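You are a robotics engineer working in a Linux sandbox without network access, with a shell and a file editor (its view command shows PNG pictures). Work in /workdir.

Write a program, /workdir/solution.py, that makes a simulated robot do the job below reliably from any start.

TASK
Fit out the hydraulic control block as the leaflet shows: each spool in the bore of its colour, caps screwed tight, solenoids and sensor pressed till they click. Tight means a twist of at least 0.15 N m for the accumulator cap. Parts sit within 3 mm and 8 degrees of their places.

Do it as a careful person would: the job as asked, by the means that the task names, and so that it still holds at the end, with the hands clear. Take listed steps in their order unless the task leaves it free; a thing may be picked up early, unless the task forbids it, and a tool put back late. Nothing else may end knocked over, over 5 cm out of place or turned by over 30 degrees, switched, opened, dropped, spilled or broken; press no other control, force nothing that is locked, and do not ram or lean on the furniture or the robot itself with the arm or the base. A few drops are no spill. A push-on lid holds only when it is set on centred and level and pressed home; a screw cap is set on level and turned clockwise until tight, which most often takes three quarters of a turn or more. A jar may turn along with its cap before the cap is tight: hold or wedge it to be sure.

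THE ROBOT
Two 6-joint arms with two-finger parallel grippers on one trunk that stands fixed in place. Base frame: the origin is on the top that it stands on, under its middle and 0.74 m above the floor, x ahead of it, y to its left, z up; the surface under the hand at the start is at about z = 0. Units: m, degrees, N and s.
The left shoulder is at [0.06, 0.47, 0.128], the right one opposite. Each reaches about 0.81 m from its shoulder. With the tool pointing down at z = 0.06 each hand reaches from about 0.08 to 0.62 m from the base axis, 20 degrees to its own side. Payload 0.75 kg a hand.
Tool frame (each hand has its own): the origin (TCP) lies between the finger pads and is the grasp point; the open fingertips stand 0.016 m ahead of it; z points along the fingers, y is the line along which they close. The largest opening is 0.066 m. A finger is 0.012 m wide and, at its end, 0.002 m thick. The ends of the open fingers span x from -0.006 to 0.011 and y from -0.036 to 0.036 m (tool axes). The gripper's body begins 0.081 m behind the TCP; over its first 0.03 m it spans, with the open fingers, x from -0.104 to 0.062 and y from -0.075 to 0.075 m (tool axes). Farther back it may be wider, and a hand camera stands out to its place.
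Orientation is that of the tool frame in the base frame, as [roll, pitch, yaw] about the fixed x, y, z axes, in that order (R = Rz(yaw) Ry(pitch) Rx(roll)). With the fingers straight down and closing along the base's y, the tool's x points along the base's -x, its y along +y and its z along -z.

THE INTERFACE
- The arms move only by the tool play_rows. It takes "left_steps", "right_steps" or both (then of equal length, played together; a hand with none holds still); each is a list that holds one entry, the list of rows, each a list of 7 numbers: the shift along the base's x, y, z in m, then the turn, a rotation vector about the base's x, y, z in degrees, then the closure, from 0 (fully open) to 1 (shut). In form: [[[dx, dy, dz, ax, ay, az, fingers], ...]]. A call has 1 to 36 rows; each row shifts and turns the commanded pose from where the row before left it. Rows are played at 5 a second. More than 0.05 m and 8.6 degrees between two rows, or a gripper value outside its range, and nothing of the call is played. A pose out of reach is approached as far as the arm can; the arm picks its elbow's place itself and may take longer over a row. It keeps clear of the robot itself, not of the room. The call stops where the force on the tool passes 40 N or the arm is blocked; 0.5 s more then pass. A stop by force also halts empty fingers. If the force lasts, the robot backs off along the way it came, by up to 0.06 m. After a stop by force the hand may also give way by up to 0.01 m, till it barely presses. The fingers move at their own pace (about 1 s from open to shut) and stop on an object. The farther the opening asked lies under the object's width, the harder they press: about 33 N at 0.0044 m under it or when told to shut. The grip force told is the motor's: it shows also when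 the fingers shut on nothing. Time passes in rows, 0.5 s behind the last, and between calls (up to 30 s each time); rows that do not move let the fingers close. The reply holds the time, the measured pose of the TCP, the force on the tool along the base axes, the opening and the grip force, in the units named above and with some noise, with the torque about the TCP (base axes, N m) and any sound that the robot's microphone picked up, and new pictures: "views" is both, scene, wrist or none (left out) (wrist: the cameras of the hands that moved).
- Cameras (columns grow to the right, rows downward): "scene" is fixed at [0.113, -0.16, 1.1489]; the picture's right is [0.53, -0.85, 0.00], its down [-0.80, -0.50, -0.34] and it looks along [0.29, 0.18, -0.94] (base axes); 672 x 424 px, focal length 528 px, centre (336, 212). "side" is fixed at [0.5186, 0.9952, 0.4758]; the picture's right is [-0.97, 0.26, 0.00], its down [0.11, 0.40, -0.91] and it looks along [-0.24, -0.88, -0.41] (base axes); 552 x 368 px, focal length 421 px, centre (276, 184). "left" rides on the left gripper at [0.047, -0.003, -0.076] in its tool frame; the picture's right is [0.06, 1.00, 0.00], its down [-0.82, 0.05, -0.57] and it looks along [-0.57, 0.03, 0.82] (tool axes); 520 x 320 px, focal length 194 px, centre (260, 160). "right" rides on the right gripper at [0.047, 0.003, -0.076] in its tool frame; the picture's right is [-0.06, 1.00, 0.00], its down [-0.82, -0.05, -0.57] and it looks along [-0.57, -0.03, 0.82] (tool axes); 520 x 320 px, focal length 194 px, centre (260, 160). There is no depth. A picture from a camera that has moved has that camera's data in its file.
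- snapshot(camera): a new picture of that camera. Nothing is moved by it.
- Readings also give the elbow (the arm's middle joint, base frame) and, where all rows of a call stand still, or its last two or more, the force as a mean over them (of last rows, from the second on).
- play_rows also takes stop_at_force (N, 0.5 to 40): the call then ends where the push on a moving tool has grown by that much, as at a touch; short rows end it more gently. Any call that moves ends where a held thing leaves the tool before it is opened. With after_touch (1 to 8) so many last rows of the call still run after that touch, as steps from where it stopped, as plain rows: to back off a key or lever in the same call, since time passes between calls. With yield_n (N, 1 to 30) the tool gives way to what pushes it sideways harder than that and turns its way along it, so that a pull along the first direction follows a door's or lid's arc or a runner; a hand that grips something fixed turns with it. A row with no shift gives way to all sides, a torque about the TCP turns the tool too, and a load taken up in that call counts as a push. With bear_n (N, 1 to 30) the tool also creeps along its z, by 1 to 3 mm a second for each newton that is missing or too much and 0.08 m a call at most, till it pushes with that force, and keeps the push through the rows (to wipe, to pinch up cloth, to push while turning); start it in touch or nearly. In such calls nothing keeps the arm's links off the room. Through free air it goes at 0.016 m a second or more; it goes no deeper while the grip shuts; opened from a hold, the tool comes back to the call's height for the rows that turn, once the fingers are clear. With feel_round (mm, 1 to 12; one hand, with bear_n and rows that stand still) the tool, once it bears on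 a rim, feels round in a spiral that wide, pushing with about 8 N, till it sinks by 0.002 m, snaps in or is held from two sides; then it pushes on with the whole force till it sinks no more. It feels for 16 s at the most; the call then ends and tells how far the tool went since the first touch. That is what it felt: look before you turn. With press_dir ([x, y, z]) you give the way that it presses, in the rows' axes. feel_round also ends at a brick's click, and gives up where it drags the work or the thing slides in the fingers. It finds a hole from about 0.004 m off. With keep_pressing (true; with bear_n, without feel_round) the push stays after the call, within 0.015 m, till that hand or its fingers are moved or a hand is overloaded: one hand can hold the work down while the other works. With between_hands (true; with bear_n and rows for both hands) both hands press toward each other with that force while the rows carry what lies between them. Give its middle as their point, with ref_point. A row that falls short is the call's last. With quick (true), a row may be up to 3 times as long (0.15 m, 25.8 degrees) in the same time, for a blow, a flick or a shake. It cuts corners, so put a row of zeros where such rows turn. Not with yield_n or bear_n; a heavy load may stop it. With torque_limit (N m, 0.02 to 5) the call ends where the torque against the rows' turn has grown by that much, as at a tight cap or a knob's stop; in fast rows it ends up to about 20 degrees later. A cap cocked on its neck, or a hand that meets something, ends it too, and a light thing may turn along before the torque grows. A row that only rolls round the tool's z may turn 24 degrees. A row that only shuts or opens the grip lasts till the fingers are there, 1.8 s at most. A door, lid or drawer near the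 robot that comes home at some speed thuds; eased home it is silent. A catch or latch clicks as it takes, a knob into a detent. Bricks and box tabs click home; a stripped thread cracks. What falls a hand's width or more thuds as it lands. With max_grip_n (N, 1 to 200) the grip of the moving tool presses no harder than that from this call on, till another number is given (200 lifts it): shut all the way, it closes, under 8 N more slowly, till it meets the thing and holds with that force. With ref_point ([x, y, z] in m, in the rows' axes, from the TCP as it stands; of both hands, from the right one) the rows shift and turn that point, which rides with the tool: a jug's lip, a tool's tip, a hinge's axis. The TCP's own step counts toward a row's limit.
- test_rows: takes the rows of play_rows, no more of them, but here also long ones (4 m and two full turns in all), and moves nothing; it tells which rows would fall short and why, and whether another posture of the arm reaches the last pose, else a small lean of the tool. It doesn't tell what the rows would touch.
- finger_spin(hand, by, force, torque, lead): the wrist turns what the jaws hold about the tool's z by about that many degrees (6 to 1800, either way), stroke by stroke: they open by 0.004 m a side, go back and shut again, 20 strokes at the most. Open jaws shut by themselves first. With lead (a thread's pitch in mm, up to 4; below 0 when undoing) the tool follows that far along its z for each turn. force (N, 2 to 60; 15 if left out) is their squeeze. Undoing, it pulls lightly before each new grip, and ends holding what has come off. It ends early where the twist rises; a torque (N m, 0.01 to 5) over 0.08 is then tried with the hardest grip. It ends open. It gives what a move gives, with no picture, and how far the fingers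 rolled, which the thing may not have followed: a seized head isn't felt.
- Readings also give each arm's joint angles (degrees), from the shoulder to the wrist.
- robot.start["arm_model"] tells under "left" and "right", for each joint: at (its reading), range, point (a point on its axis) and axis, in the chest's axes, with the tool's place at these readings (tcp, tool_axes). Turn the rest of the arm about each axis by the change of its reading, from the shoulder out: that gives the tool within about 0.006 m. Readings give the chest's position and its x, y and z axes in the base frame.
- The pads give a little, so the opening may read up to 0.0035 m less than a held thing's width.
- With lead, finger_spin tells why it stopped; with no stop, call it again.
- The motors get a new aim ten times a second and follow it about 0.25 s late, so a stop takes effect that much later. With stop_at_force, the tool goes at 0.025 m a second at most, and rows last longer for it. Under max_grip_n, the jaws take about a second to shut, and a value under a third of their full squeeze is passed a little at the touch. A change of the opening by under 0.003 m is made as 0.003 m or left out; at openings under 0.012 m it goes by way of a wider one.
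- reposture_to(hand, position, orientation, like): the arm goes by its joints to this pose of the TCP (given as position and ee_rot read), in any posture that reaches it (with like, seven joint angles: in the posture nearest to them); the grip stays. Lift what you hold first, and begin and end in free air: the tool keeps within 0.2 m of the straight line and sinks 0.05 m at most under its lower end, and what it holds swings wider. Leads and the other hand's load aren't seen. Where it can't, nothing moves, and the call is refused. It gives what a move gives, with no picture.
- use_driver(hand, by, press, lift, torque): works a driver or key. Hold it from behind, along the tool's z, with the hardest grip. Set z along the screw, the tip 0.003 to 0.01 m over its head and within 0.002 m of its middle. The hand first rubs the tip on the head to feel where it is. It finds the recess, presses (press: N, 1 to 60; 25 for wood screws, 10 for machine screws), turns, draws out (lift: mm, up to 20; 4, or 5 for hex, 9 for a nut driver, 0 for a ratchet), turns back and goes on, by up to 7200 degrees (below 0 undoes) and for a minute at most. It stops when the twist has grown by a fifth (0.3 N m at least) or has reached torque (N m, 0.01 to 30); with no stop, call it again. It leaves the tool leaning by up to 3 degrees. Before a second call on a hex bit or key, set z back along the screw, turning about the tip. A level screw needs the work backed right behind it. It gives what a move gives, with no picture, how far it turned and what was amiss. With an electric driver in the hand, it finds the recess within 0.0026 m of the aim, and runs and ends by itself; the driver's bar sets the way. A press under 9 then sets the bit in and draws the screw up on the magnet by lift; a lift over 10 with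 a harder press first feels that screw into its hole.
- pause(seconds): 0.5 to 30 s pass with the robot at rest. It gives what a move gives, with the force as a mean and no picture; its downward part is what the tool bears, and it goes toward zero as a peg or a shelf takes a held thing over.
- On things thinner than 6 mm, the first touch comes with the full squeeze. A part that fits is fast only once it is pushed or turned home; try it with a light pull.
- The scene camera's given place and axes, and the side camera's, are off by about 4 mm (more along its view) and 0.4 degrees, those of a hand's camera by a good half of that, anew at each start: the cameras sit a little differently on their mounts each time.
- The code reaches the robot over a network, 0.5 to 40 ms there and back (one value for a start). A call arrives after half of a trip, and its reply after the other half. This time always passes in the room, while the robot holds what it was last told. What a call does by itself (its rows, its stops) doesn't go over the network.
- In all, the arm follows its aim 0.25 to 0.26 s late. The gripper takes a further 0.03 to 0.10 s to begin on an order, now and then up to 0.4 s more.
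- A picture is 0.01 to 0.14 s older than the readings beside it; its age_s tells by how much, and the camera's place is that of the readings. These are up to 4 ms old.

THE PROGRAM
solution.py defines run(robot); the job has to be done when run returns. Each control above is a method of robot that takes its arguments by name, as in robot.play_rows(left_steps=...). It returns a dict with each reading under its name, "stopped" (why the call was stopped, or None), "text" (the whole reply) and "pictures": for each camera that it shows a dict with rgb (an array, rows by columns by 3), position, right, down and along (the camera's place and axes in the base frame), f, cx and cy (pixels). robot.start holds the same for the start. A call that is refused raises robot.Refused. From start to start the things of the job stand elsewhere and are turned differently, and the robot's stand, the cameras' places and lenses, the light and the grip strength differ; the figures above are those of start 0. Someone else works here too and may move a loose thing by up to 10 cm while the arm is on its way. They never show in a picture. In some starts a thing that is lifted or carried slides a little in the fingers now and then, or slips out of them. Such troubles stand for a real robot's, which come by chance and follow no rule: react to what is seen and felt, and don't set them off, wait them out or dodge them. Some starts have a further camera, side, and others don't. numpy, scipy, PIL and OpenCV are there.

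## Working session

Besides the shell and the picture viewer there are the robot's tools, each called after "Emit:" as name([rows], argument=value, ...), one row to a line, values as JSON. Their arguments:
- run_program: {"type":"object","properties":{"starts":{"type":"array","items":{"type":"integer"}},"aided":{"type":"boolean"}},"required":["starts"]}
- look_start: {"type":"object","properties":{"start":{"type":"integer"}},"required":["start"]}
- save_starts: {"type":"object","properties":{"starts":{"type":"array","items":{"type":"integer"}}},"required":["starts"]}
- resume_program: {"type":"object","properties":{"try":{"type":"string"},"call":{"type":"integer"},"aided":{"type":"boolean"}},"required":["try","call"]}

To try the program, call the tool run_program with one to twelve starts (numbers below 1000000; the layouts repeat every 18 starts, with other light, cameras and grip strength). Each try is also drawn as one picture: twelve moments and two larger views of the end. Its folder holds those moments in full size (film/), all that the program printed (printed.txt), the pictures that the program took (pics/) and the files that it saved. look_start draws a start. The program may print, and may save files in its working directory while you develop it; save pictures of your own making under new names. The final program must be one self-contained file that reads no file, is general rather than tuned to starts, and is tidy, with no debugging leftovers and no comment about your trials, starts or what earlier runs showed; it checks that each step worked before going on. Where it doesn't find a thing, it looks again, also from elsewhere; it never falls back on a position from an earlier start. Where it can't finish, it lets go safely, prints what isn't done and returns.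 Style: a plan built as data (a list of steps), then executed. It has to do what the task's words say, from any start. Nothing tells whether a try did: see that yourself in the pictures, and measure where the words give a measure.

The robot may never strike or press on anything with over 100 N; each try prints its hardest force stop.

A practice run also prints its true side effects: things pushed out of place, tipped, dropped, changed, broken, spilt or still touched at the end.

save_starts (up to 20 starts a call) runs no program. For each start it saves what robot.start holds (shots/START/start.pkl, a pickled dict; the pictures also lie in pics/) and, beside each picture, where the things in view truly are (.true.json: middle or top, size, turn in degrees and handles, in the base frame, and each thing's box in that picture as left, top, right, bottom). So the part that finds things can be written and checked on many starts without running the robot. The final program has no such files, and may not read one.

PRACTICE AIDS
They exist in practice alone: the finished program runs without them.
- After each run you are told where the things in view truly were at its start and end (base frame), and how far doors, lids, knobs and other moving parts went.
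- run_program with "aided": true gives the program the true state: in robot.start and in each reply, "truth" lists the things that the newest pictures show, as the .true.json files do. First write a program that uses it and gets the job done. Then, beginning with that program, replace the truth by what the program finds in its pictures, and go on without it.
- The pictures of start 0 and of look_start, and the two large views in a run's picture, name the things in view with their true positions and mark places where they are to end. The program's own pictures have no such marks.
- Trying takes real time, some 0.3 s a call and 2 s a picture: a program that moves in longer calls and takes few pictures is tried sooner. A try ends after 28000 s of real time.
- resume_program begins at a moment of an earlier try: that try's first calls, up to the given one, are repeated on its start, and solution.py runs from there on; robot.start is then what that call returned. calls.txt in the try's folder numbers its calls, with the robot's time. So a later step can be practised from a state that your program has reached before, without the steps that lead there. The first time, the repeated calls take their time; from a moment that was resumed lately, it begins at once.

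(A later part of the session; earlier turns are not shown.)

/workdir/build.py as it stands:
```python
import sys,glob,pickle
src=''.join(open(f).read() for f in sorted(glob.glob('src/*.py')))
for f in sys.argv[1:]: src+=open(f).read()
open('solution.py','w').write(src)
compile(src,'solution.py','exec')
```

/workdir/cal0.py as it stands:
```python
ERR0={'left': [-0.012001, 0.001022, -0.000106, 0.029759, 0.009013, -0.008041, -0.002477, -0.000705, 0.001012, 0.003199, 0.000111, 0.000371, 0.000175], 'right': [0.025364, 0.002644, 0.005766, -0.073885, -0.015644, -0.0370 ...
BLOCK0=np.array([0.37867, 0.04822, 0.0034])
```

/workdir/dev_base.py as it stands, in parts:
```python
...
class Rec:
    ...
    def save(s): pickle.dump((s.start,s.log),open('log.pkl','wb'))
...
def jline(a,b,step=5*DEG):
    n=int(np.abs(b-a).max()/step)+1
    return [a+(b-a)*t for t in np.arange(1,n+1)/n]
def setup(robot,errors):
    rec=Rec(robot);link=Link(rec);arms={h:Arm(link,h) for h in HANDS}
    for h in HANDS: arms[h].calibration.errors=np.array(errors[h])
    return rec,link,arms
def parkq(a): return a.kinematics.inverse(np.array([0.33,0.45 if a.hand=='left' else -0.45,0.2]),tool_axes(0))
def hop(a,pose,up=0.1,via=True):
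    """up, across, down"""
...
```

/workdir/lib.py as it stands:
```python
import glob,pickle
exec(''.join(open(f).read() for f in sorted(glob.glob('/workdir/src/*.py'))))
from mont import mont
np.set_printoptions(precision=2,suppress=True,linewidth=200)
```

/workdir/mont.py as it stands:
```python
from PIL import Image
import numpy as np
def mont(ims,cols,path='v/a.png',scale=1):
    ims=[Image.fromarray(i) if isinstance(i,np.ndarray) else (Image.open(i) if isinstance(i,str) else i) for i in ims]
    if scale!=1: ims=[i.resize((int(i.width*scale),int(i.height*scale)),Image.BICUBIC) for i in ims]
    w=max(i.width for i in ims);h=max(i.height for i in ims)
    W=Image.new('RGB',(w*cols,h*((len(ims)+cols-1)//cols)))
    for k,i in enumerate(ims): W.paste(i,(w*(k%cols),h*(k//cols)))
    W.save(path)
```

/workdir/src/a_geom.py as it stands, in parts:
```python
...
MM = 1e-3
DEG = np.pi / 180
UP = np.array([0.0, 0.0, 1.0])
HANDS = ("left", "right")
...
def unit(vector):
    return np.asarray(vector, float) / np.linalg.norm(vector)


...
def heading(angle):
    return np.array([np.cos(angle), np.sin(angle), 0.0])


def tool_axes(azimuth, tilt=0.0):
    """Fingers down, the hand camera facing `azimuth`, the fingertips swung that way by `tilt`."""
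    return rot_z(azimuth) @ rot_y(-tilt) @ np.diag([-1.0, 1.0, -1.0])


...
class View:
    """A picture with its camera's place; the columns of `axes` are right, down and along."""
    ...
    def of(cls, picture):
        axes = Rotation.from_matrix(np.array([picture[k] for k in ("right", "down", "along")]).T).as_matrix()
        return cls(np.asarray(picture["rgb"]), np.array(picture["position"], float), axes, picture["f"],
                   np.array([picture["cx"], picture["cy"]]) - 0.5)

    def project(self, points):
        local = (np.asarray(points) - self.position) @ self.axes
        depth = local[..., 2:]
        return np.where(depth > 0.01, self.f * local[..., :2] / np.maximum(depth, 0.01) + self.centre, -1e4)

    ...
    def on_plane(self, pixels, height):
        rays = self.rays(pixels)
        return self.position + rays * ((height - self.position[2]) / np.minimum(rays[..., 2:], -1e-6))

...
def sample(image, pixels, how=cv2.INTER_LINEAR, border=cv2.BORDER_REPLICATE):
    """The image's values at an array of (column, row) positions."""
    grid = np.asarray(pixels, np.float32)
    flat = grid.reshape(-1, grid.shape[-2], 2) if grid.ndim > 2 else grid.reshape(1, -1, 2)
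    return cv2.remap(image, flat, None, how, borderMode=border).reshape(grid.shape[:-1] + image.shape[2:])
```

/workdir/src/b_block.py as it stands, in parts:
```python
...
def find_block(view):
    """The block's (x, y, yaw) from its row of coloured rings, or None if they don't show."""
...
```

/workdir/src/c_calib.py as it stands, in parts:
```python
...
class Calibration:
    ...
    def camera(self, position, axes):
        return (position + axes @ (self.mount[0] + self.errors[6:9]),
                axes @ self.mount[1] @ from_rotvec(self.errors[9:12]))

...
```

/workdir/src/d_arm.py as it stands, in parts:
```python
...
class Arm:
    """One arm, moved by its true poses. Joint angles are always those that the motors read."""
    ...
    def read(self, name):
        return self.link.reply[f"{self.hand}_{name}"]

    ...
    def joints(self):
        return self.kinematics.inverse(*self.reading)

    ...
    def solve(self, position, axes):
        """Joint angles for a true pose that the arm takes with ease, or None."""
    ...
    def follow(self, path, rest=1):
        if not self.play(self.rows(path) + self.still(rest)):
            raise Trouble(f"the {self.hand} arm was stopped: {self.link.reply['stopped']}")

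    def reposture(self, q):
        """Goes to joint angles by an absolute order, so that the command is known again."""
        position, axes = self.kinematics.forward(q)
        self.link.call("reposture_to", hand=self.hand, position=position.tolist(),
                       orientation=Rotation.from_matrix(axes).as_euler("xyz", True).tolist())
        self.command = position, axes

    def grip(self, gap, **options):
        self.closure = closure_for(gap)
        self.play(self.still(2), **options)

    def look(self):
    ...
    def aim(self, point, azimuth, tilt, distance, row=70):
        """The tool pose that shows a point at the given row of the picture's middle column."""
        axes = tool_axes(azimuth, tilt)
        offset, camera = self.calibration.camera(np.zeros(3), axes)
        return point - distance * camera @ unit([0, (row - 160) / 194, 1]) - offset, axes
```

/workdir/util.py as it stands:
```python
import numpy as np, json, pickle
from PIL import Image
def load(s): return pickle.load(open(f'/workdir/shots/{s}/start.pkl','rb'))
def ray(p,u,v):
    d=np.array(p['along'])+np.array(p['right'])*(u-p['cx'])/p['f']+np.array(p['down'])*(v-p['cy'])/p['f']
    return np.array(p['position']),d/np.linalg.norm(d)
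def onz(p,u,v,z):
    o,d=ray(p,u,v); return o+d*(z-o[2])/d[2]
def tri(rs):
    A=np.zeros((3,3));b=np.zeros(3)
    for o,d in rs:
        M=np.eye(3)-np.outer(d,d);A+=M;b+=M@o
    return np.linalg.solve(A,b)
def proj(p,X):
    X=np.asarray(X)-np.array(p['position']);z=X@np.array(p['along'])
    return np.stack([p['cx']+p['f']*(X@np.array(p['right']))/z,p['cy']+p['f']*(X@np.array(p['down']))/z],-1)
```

View /workdir/v/a.png

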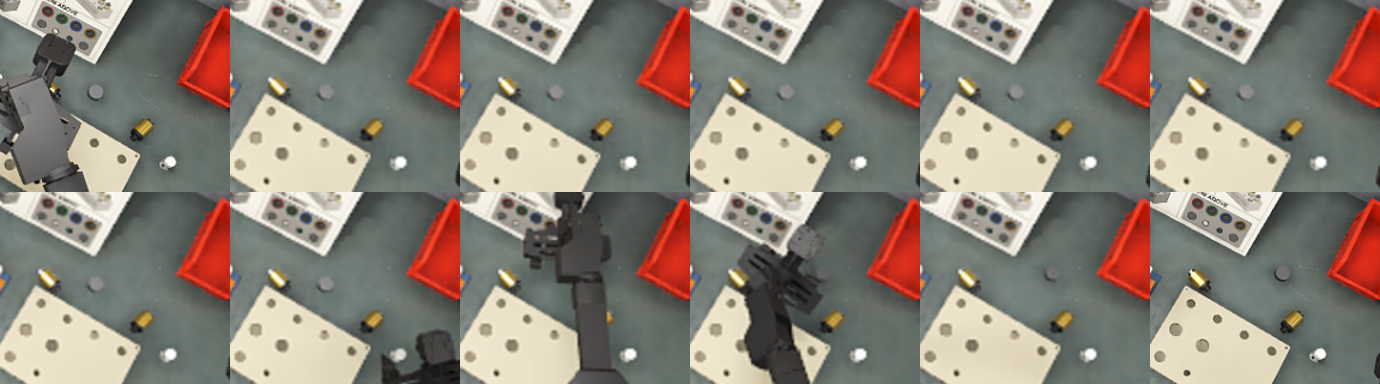

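```bash
cd /workdir && cat >> lib.py <<'EOF'
class FakeLink:
    def __init__(s,r): s.reply=r
def loadrun(path,err=None):
    s,L=pickle.load(open(path+'/log.pkl','rb'));link=FakeLink(s);arms={h:Arm(link,h) for h in HANDS}
    if err:
        for h in HANDS: arms[h].calibration.errors=np.array(err[h])
    V=[]
    for n,t,k,r in L:
        if 'left_position' in r: link.reply=r
        if n=='snapshot' and k['camera'] in HANDS:
            link.call=lambda *a,**k:r
            v=arms[k['camera']].look();v.tag=t;v.reply=link.reply;v.truth=r.get('truth');V.append(v)
    return s,L,arms,V
def plane(v,o,ex,ey,w,h,ppm=6,grid=5):
    """picture of the plane through o; w,h half sizes in mm"""
    X,Y=np.meshgrid(np.arange(-w*ppm,w*ppm+1)/ppm*MM,-np.arange(-h*ppm,h*ppm+1)/ppm*MM)
    im=sample(np.ascontiguousarray(v.rgb),v.project(o+X[...,None]*ex+Y[...,None]*ey),cv2.INTER_CUBIC).copy()
    g=im.copy();g[::grid*ppm]=(255,255,0);g[:,::grid*ppm]=(255,255,0);im=(im*0.8+g*0.2).astype('u1')
    im[h*ppm,::3]=(255,0,255);im[::3,w*ppm]=(255,0,255)
    return im
exec(open('/workdir/cal0.py').read())
EOF
python3 - <<'EOF'
exec(open('lib.py').read())
s,L,arms,V=loadrun('runs/007_start0',ERR0)
ims=[]
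def side(v,c,ax):
    ax=unit(ax);d=unit(c-v.position);ey=unit(np.cross(d,ax));return plane(v,c,ax,ey,35,20)
def best(c,ax,VV):
    return max(VV,key=lambda v:(np.linalg.norm(np.cross(unit(c-v.position),ax))**3/np.linalg.norm(c-v.position))*(0<v.project(c)[1]<100)*(30<v.project(c)[0]<490))
for c,ax in (((0.48,-0.139,0.014),heading(-106*DEG)),((0.48,-0.139,0.014),heading(-16*DEG)),((0.186,0.069,0.014),heading(126*DEG)),((0.469,-0.399,0.018),UP),((0.274,0.301,0.017),UP),((0.14,0.287,0.008),UP)):
    c=np.array(c);ims.append(side(best(c,ax,V),c,ax))
for i in (11,13):
    a,b=V[i].on_plane([[212,95],[276,98]] if i==11 else [[200,88],[278,99]],0.009);print(a,b);ims.append(side(V[i],(a+b)/2,b-a))
c=V[19].on_plane([150,112],0.02)*[1,1,0.5];print(c);ims.append(side(V[21],c,UP))
mont(ims,3)
EOF
```

```text
[0.48 0.11 0.01] [0.52 0.12 0.01]
[0.48 0.12 0.01] [0.52 0.12 0.01]
[ 0.57 -0.27  0.01]
```

View /workdir/v/a.png

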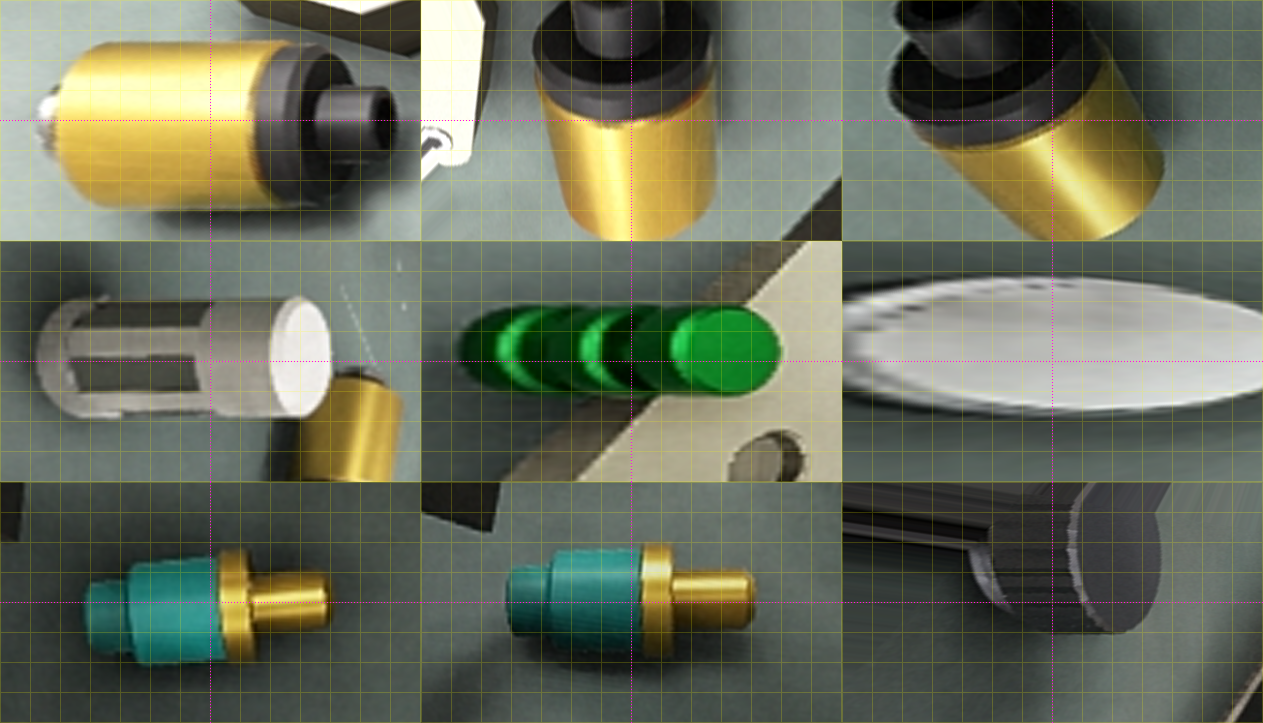

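```bash
cd /workdir
python3 - <<'EOF'
from util import *
from mont import mont
ims=[]
for s in range(18):
    S=load(s)
    for h in ('left','right'): ims.append(S['pictures'][h]['rgb'][:140,60:460])
mont(ims,4,scale=0.9)
EOF
```

```text
(no output)
```

View /workdir/v/a.png

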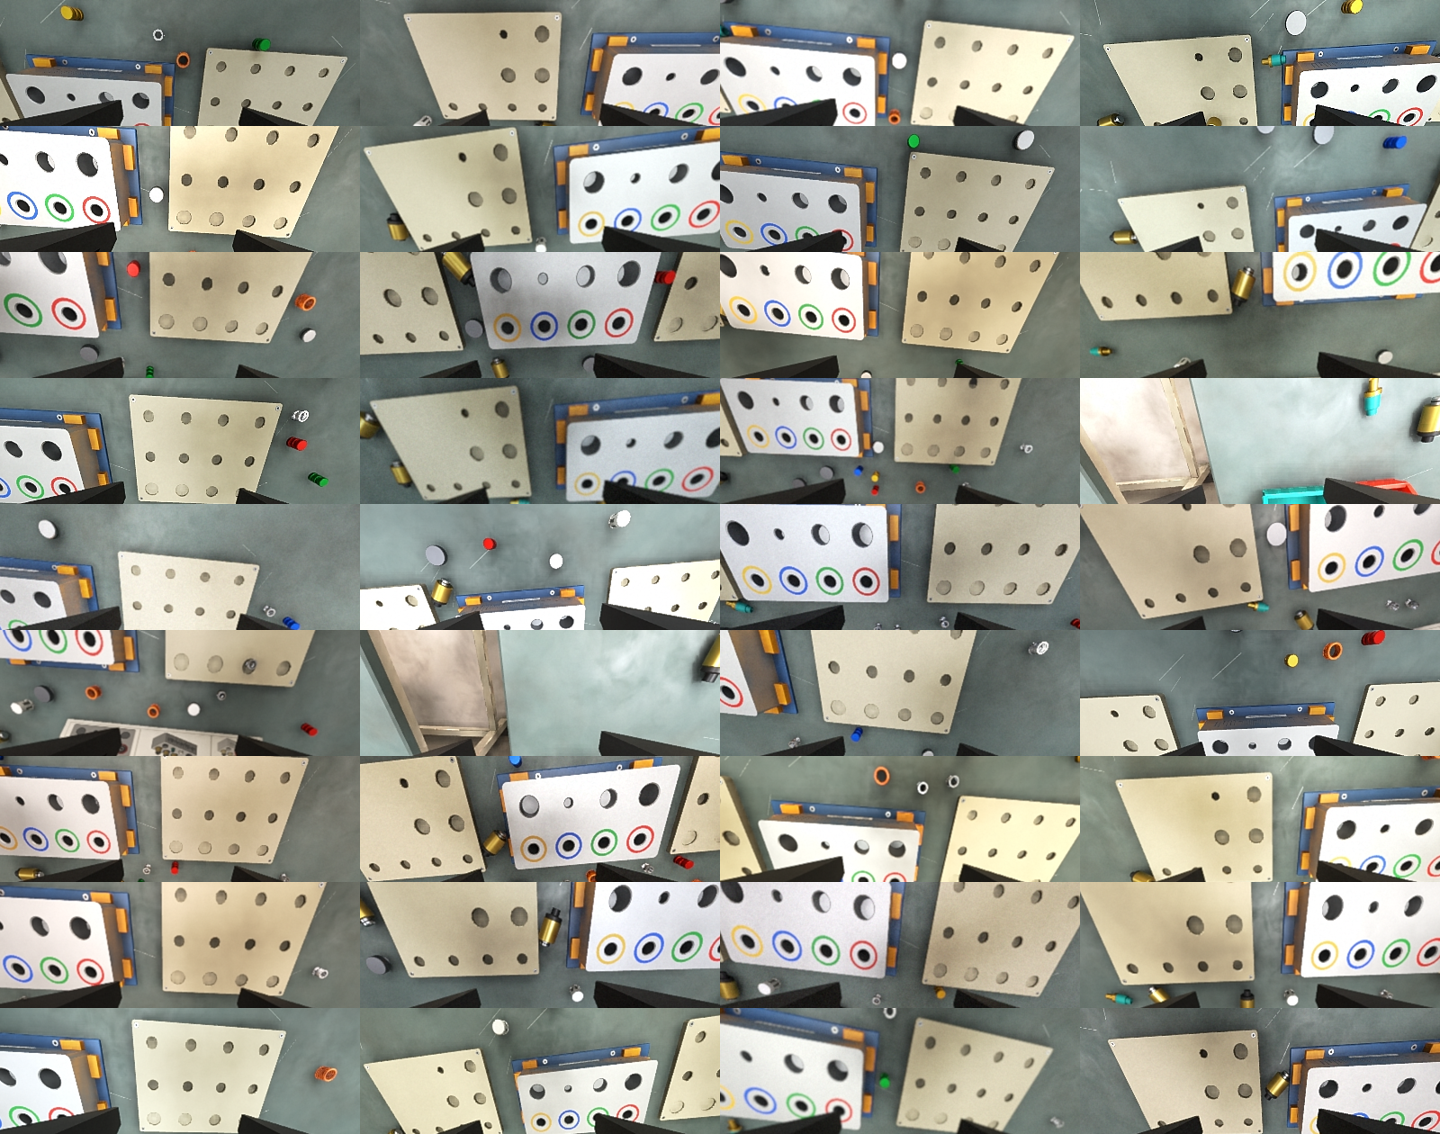

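```bash
cd /workdir && cat > e8.py <<'EOF'
def run(robot):
    rec,link,arms=setup(robot,ERR0)
    for h in HANDS: arms[h].reposture(parkq(arms[h]))
    try:
      l,r=arms['left'],arms['right']
      tcp=np.array([0.24,0.06,0.135]);R=tool_axes(-68*DEG,28*DEG)
      hop(l,(tcp,R));q=l.solve(tcp,R)
      for back,dist,rolls in ((0.07,0.3,(0,-45,-90,-135,45,90,160)),(0.15,0.3,(90,0,-90)),(0.02,0.19,(-90,-45,0,45,90))):
        hop(r,r.aim(tcp-back*R[:,2],65*DEG,42*DEG,dist,65))
        for roll in rolls:
            q1=q.copy();q1[5]+=roll*DEG;rec.tag='';l.follow(jline(l.joints,q1,7*DEG),2)
            for gap in ((0.066,0.015) if back<0.05 or roll==0 else (0.066,)):
                rec.tag='';l.grip(gap);rec.tag='grip';r.look()
    finally: rec.save()
EOF
python3 build.py dev_base.py cal0.py e8.py; python3 - <<'EOF'
exec(open('lib.py').read())
s,L,arms,V=loadrun('runs/007_start0',ERR0)
l,r=arms['left'],arms['right']
tcp=np.array([0.24,0.06,0.135]);R=tool_axes(-68*DEG,28*DEG);print(l.solve(tcp,R)/DEG)
for back,dist in((0.07,0.3),(0.15,0.3),(0.02,0.19)):
    p=r.aim(tcp-back*R[:,2],65*DEG,42*DEG,dist,65);print(r.solve(*p),r.calibration.joints(*p)/DEG)
EOF
```

```text
[ 66.53   3.12 108.95  -0.13  39.38  -2.65]
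None [79.76 -7.32 82.63 -7.78 64.76 19.68]
None [82.96  5.65 52.33 -8.76 82.31 18.77]
None [74.08  3.28 92.08 -6.08 44.   17.56]
```

```bash
cd /workdir && sed -i 's/tcp=np.array(\[0.24,0.06,0.135\]);R=tool_axes(-68\*DEG,28\*DEG)/tcp=np.array([0.33,0.04,0.17]);R=tool_axes(-62*DEG,28*DEG)/' e8.py && python3 build.py dev_base.py cal0.py e8.py; python3 - <<'EOF'
exec(open('lib.py').read())
s,L,arms,V=loadrun('runs/007_start0',ERR0)
l,r=arms['left'],arms['right']
tcp=np.array([0.33,0.04,0.17]);R=tool_axes(-62*DEG,28*DEG);print(l.solve(tcp,R)/DEG)
for back,dist in((0.07,0.3),(0.15,0.3),(0.02,0.19)):
    p=r.aim(tcp-back*R[:,2],65*DEG,42*DEG,dist,65);print(r.solve(*p),r.calibration.joints(*p)/DEG)
EOF
```

```text
[57.63 11.99 90.03  1.39 49.54 -6.  ]
[ 1.11 -0.07  1.26  0.08  1.23  0.04] [63.45 -4.18 72.14  4.3  70.46  2.03]
[1.2  0.21 0.61 0.02 1.6  0.1 ] [68.5  11.83 35.05  0.92 91.65  5.77]
[ 1.06  0.1   1.44  0.12  0.88 -0.03] [60.5   5.6  82.42  6.91 50.46 -1.87]
```

Emit:
run_program(starts=[0])

```text
start 0: the program crashed; ended at 71 s after 51 calls; force stops 0; side effects: none; picture: runs/008_start0/film.png
truly, at the start (base frame, m): valve spring middle [0.432, 0.517, 0.01], turned 69.0 degrees; red spool middle [0.507, 0.418, 0.017], turned -40.0 degrees; valve spring middle [0.618, 0.271, 0.01], turned -29.0 degrees; green spool middle [0.274, 0.301, 0.017], turned 58.0 degrees; valve spring middle [0.192, 0.188, 0.01], turned -171.0 degrees; blue spool middle [0.356, 0.541, 0.017], turned 148.0 degrees; valve spring middle [0.271, 0.145, 0.01], turned 42.0 degrees; gold spool middle [0.252, 0.025, 0.017], turned -82.0 degrees; accumulator spring middle [0.303, 0.184, 0.011], turned 165.0 degrees; accumulator piston middle [0.14, 0.287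, 0.008], turned 96.0 degrees; accumulator spring middle [0.549, 0.456, 0.011], turned 24.0 degrees; accumulator piston middle [0.253, 0.512, 0.008], turned -50.0 degrees; oil strainer middle [0.469, -0.399, 0.018], turned 177.0 degrees; shift solenoid middle [0.186, 0.069, 0.014], turned 36.0 degrees; shift solenoid middle [0.148, -0.062, 0.014], turned 132.0 degrees; shift solenoid middle [0.48, -0.139, 0.014], turned -106.0 degrees
truly, at the end (base frame, m): valve spring middle [0.432, 0.517, 0.01], turned 69.0 degrees; red spool middle [0.507, 0.418, 0.017], turned -40.0 degrees; valve spring middle [0.618, 0.271, 0.01], turned -29.0 degrees; green spool middle [0.274, 0.301, 0.017], turned 58.0 degrees; valve spring middle [0.192, 0.188, 0.01], turned -171.0 degrees; blue spool middle [0.356, 0.541, 0.017], turned 148.0 degrees; valve spring middle [0.271, 0.145, 0.01], turned 42.0 degrees; gold spool middle [0.252, 0.025, 0.017], turned -82.0 degrees; accumulator spring middle [0.303, 0.184, 0.011], turned 165.0 degrees; accumulator piston middle [0.14, 0.287, 0.008], turned 96.0 degrees; accumulator spring middle [0.549, 0.456, 0.011], turned 24.0 degrees; accumulator piston middle [0.253, 0.512, 0.008], turned -50.0 degrees; oil strainer middle [0.469, -0.399, 0.018], turned 177.0 degrees; shift solenoid middle [0.186, 0.069, 0.014], turned 36.0 degrees; shift solenoid middle [0.148, -0.062, 0.014], turned 132.0 degrees; shift solenoid middle [0.48, -0.139, 0.014], turned -106.0 degrees
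Traceback (most recent call last):
  File "solution.py", line 546, in run
    q1=q.copy();q1[5]+=roll*DEG;rec.tag='';l.follow(jline(l.joints,q1,7*DEG),2)
                                           ~~~~~~~~^^^^^^^^^^^^^^^^^^^^^^^^^^^^
  File "solution.py", line 473, in follow
    raise Trouble(f"the {self.hand} arm was stopped: {self.link.reply['stopped']}")
<run_path>.Trouble: the left arm was stopped: stopped in row 5 (left hand): the arm was blocked (hand on the other arm); the commanded pose is now the measured one
```

```bash
cd /workdir && python3 - <<'EOF'
exec(open('lib.py').read())
s,L,arms,V=loadrun('runs/008_start0',ERR0)
l=arms['left'];ims=[]
for v in V:
    l.link.reply=v.reply;p,R=l.pose;v.tp=(p,R);v.g=l.gap
    print(((v.position-p)@R*1e3).round(),v.g,end=' | ')
mont([v.rgb[:200,110:410] for v in V],6)
EOF
```

```text
[-209. -194. -172.] 0.0659 | [-209. -194. -173.] 0.0144 | [-285.   13. -177.] 0.0659 | [-193.  210. -178.] 0.0659 | [  14.  284. -178.] 0.0659 | [ -13. -282. -181.] 0.0659 | [ 190. -208. -184.] 0.0659 | [ 261.  108. -184.] 0.0659 | [ 191. -205. -268.] 0.0659 | [-206. -191. -268.] 0.0659 | [-207. -189. -267.] 0.0154 | [-190.  207. -270.] 0.0659 | [-117.  125.  -88.] 0.0659 | [-117.  126.  -88.] 0.0152 | [-171.   69.  -92.] 0.0659 | [-171.   69.  -91.] 0.0154 | 
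```

View /workdir/v/a.png

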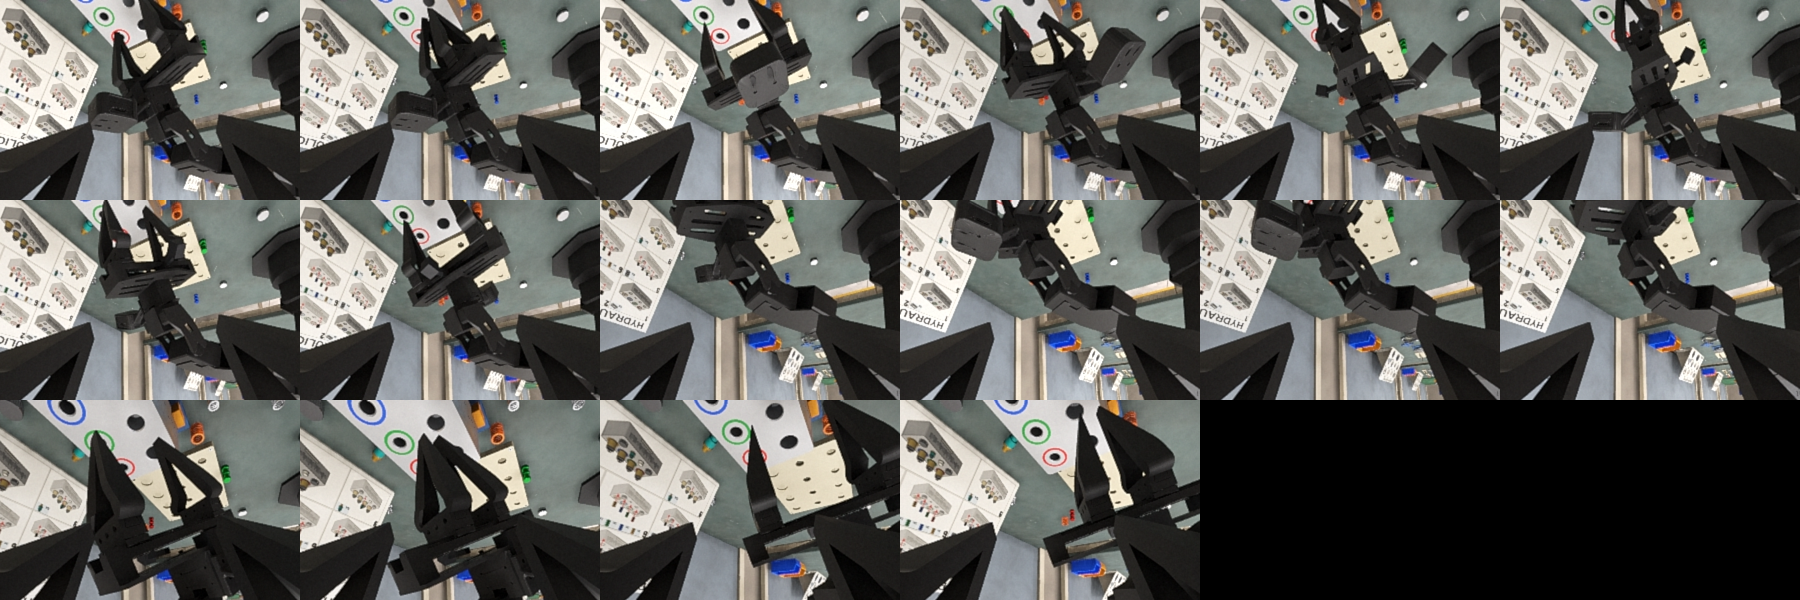

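```bash
cd /workdir && python3 - <<'EOF'
exec(open('lib.py').read())
s,L,arms,V=loadrun('runs/008_start0',ERR0)
l=arms['left'];ims=[]
for v in V:
    l.link.reply=v.reply;p,R=l.pose;v.g=l.gap
    v.position=(v.position-p)@R;v.axes=R.T@v.axes
E=np.eye(3)
ims=[np.clip(plane(V[i],np.array([-0.01,0,-0.07]),ex,E[2],105,95,3,10)*1.0,0,255) for i,ex in ((4,E[0]),(5,E[0]),(2,E[1]),(7,E[1]))]
ims=[(255*(i/255)**0.6).astype('u1') for i in ims]
xs=np.arange(-120,100,1.5)*MM;ys=np.arange(-90,90,1.5)*MM;zs=np.arange(-165,25,1.5)*MM
G=np.stack(np.meshgrid(xs,ys,zs,indexing='ij'),-1).astype('f4');occ=np.ones(G.shape[:3],bool)
for v in V:
    if v.g<0.06: continue
    m=(v.rgb.max(2)<85).astype('u1')
    px=v.project(G.reshape(len(xs),-1,3))
    ins=(px[...,0]>0)&(px[...,0]<519)&(px[...,1]>0)&(px[...,1]<319)
    occ&=((sample(m,px,cv2.INTER_NEAREST)>0)|~ins).reshape(occ.shape)
np.save('hull.npy',occ)
def show(a,u,w):
    im=(255-np.clip(a,0,30)*6-(a>0)*60).astype('u1').T[::-1];im=cv2.resize(im,None,fx=4.5,fy=4.5,interpolation=0);im=np.dstack([im]*3)
    for t in range(-200,200,10):
        c=(255,0,0) if t==0 else ((0,0,255) if t%50==0 else (150,200,255))
        x=int((t-u[0]*1e3+0.75)*3);y=im.shape[0]-int((t-w[0]*1e3+0.75)*3)
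        if 0<=x<im.shape[1]: im[::2,x]=c
        if 0<=y<im.shape[0]: im[y,::2]=c
    return im
mont([ims[0],ims[1],show(occ.sum(1),xs,zs),ims[2],ims[3],show(occ.sum(0),ys,zs)],3)
EOF
```

```text
(no output)
```

View /workdir/v/a.png

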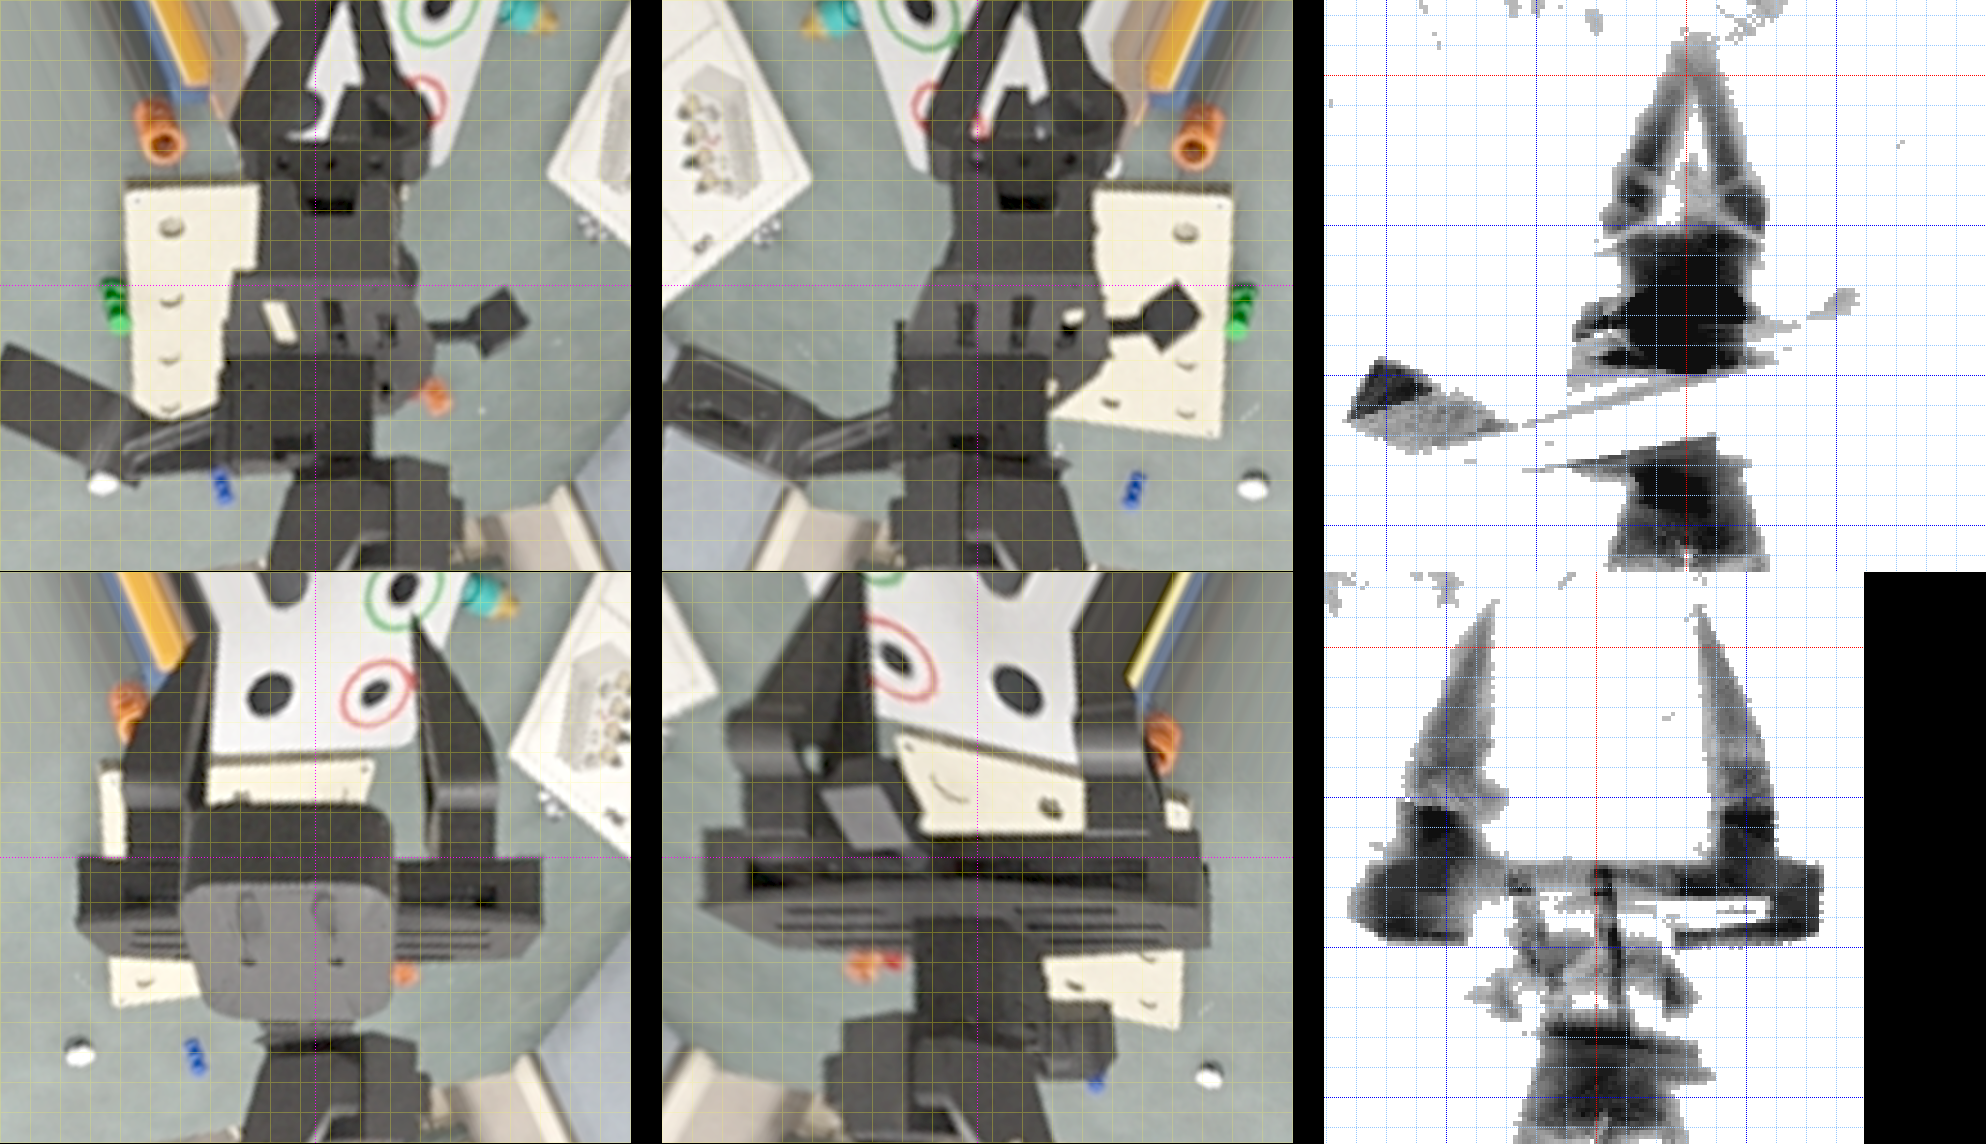

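```bash
cd /workdir
python3 - <<'EOF'
exec(open('lib.py').read())
L=pickle.load(open('runs/004_start0/log.pkl','rb'));C,b=pickle.load(open('runs/004_start0/cal.pkl','rb'))
F=[r for t,r in L if t=='fing'];ims=[]
for h in HANDS:
  for i in (0,2,3):
    v=View.of(F[i]['pictures'][h]);c=C[h];v.position,v.axes=c.camera(np.zeros(3),np.eye(3));g=F[i][h+'_finger_gap']
    im=cv2.resize((255*(v.rgb[90:230,160:360]/255)**0.6).astype('u1'),None,fx=3,fy=3,interpolation=cv2.INTER_CUBIC)
    for sg in (-1,1):
        pts=np.array([[9,0,16],[9,2,16],[12,6,0],[19,14,-20],[19,0,-20],[9,0,16],[-3,0,16],[-8,0,0],[-18,0,-20],[-28,0,-45]])*MM
        pts[:,1]=sg*(pts[:,1]+g/2)
        cv2.polylines(im,[((v.project(pts)-[160,90]+0.5)*3-0.5).round().astype('i4')],False,(255,0,0),1)
    ims.append(im)
mont(ims,3)
EOF
```

```text
(no output)
```

View /workdir/v/a.png

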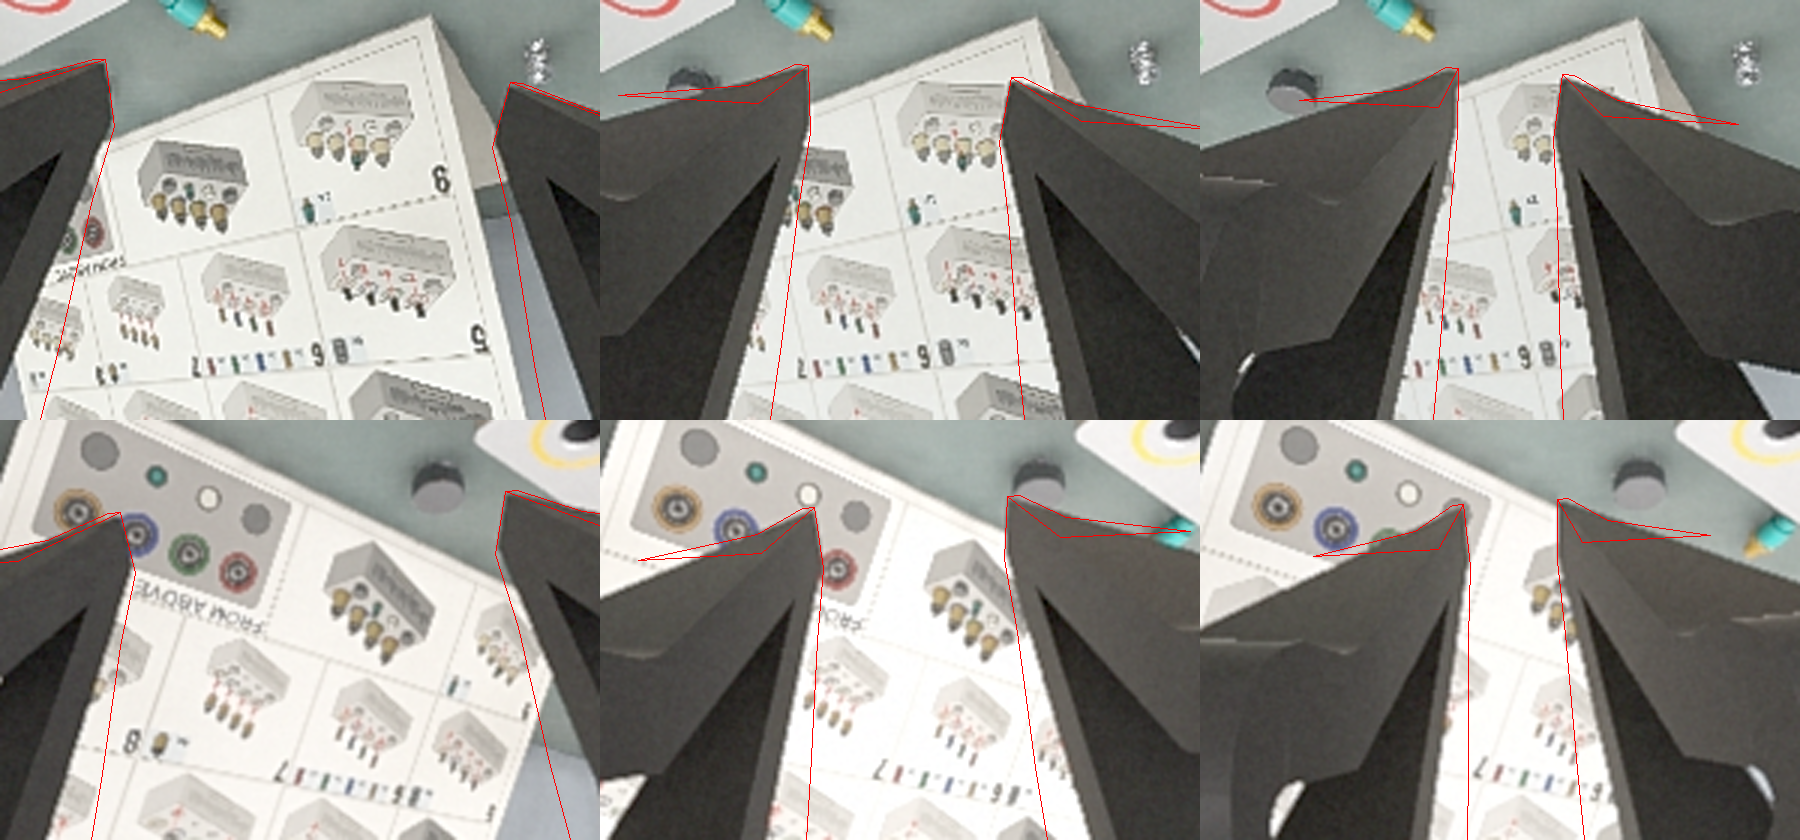

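```bash
cd /workdir && python3 - <<'EOF'
exec(open('lib.py').read())
from util import load
ims=[]
for s in range(18):
    S=load(s)
    bs=[b for b in (find_block(View.of(p)) for p in S['pictures'].values()) if b is not None and abs(b[2])<0.3]
    b=np.median(bs,0)
    print(s,S['left_position'],S['left_ee_rot'],S['right_position'],S['right_ee_rot'],b*[1,1,57.3],len(bs))
    v=View.of(S['pictures']['scene'])
    ims.append(plane(v,np.array([0.4,0,0.0]),np.array([0,-1,0]),np.array([1,0,0]),800,500,1,100)[::1])
mont([cv2.resize(i,None,fx=0.28,fy=0.28,interpolation=cv2.INTER_AREA) for i in ims],4)
EOF
```

```text
0 [0.3061, 0.179, 0.2473] [179.5, -0.3, -180.0] [0.3249, -0.1404, 0.2468] [-179.6, -0.5, -179.9] [ 0.38  0.05 -2.  ] 3
1 [0.3251, 0.1411, 0.2459] [179.3, -0.5, 179.9] [0.3129, -0.1659, 0.2468] [-179.4, -0.4, -179.9] [ 0.38 -0.   -2.  ] 4
2 [0.3254, 0.1397, 0.2461] [179.5, -0.4, -180.0] [0.3026, -0.1844, 0.2466] [-179.4, -0.5, -180.0] [ 0.33 -0.05  1.  ] 4
3 [0.3308, 0.2568, 0.2474] [179.5, -0.4, -180.0] [0.2848, -0.0556, 0.2695] [-179.3, -0.4, -180.0] [0.37 0.1  0.  ] 3
4 [0.3222, 0.1476, 0.2472] [179.5, -0.4, 179.9] [0.3442, -0.0843, 0.2453] [-179.3, -0.5, -179.9] [ 0.32 -0.05 -2.  ] 4
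5 [0.2811, 0.216, 0.293] [179.6, -0.4, -180.0] [0.3489, -0.0633, 0.2452] [-179.3, -0.5, -179.9] [ 0.27  0.05 -2.  ] 3
6 [0.3384, 0.2468, 0.247] [179.5, -0.4, 180.0] [0.331, -0.1245, 0.2465] [-179.6, -0.4, -179.8] [0.38 0.01 0.  ] 4
7 [0.2541, 0.3327, 0.342] [179.7, -0.3, -180.0] [0.3958, -0.47, 0.2047] [-179.9, -0.5, -179.8] [ 0.23  0.14 -2.  ] 3
8 [0.3076, 0.1758, 0.2468] [179.5, -0.5, 179.9] [0.2806, -0.0756, 0.2666] [-179.4, 0.0, 179.9] [ 0.38 -0.1   0.  ] 4
9 [0.3468, 0.0732, 0.2456] [179.4, -0.4, -180.0] [0.3466, -0.2354, 0.2472] [-179.6, -0.4, -179.9] [ 0.33 -0.06  2.  ] 4
10 [0.3599, 0.3673, 0.2903] [179.8, -0.5, 179.9] [0.3961, -0.4702, 0.2047] [179.9, -0.6, 179.7] [0.28 0.15 0.  ] 3
11 [0.3904, 0.3073, 0.2465] [179.6, -0.7, 179.9] [0.2897, -0.0215, 0.2448] [-179.3, -0.3, -179.9] [ 0.38 -0.01 -1.  ] 2
12 [0.3182, 0.1565, 0.2773] [179.6, -0.2, -179.9] [0.335, -0.1145, 0.2458] [-179.4, -0.3, -179.9] [ 0.33 -0.05  1.  ] 4
13 [0.3122, 0.168, 0.2477] [179.5, -0.4, 179.9] [0.3434, -0.0868, 0.2446] [-179.3, -0.5, -179.9] [ 0.38  0.1  -2.  ] 3
14 [0.3224, 0.148, 0.247] [179.4, -0.4, -180.0] [0.3534, -0.224, 0.2469] [-179.6, -0.5, -179.9] [ 0.33 -0.05 -2.  ] 4
15 [0.3483, 0.0663, 0.2449] [179.4, -0.4, 179.9] [0.3529, -0.2254, 0.2472] [-179.5, -0.4, 180.0] [ 0.33 -0.05 -2.  ] 4
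16 [0.3354, 0.1155, 0.2454] [179.3, -0.5, 180.0] [0.3185, -0.1565, 0.29] [-179.6, -0.4, -179.9] [ 0.38 -0.09  0.  ] 4
17 [0.327, 0.1368, 0.2463] [179.5, -0.4, 180.0] [0.3159, -0.16, 0.2468] [-179.5, -0.5, -179.9] [ 0.37  0.   -1.  ] 4
```

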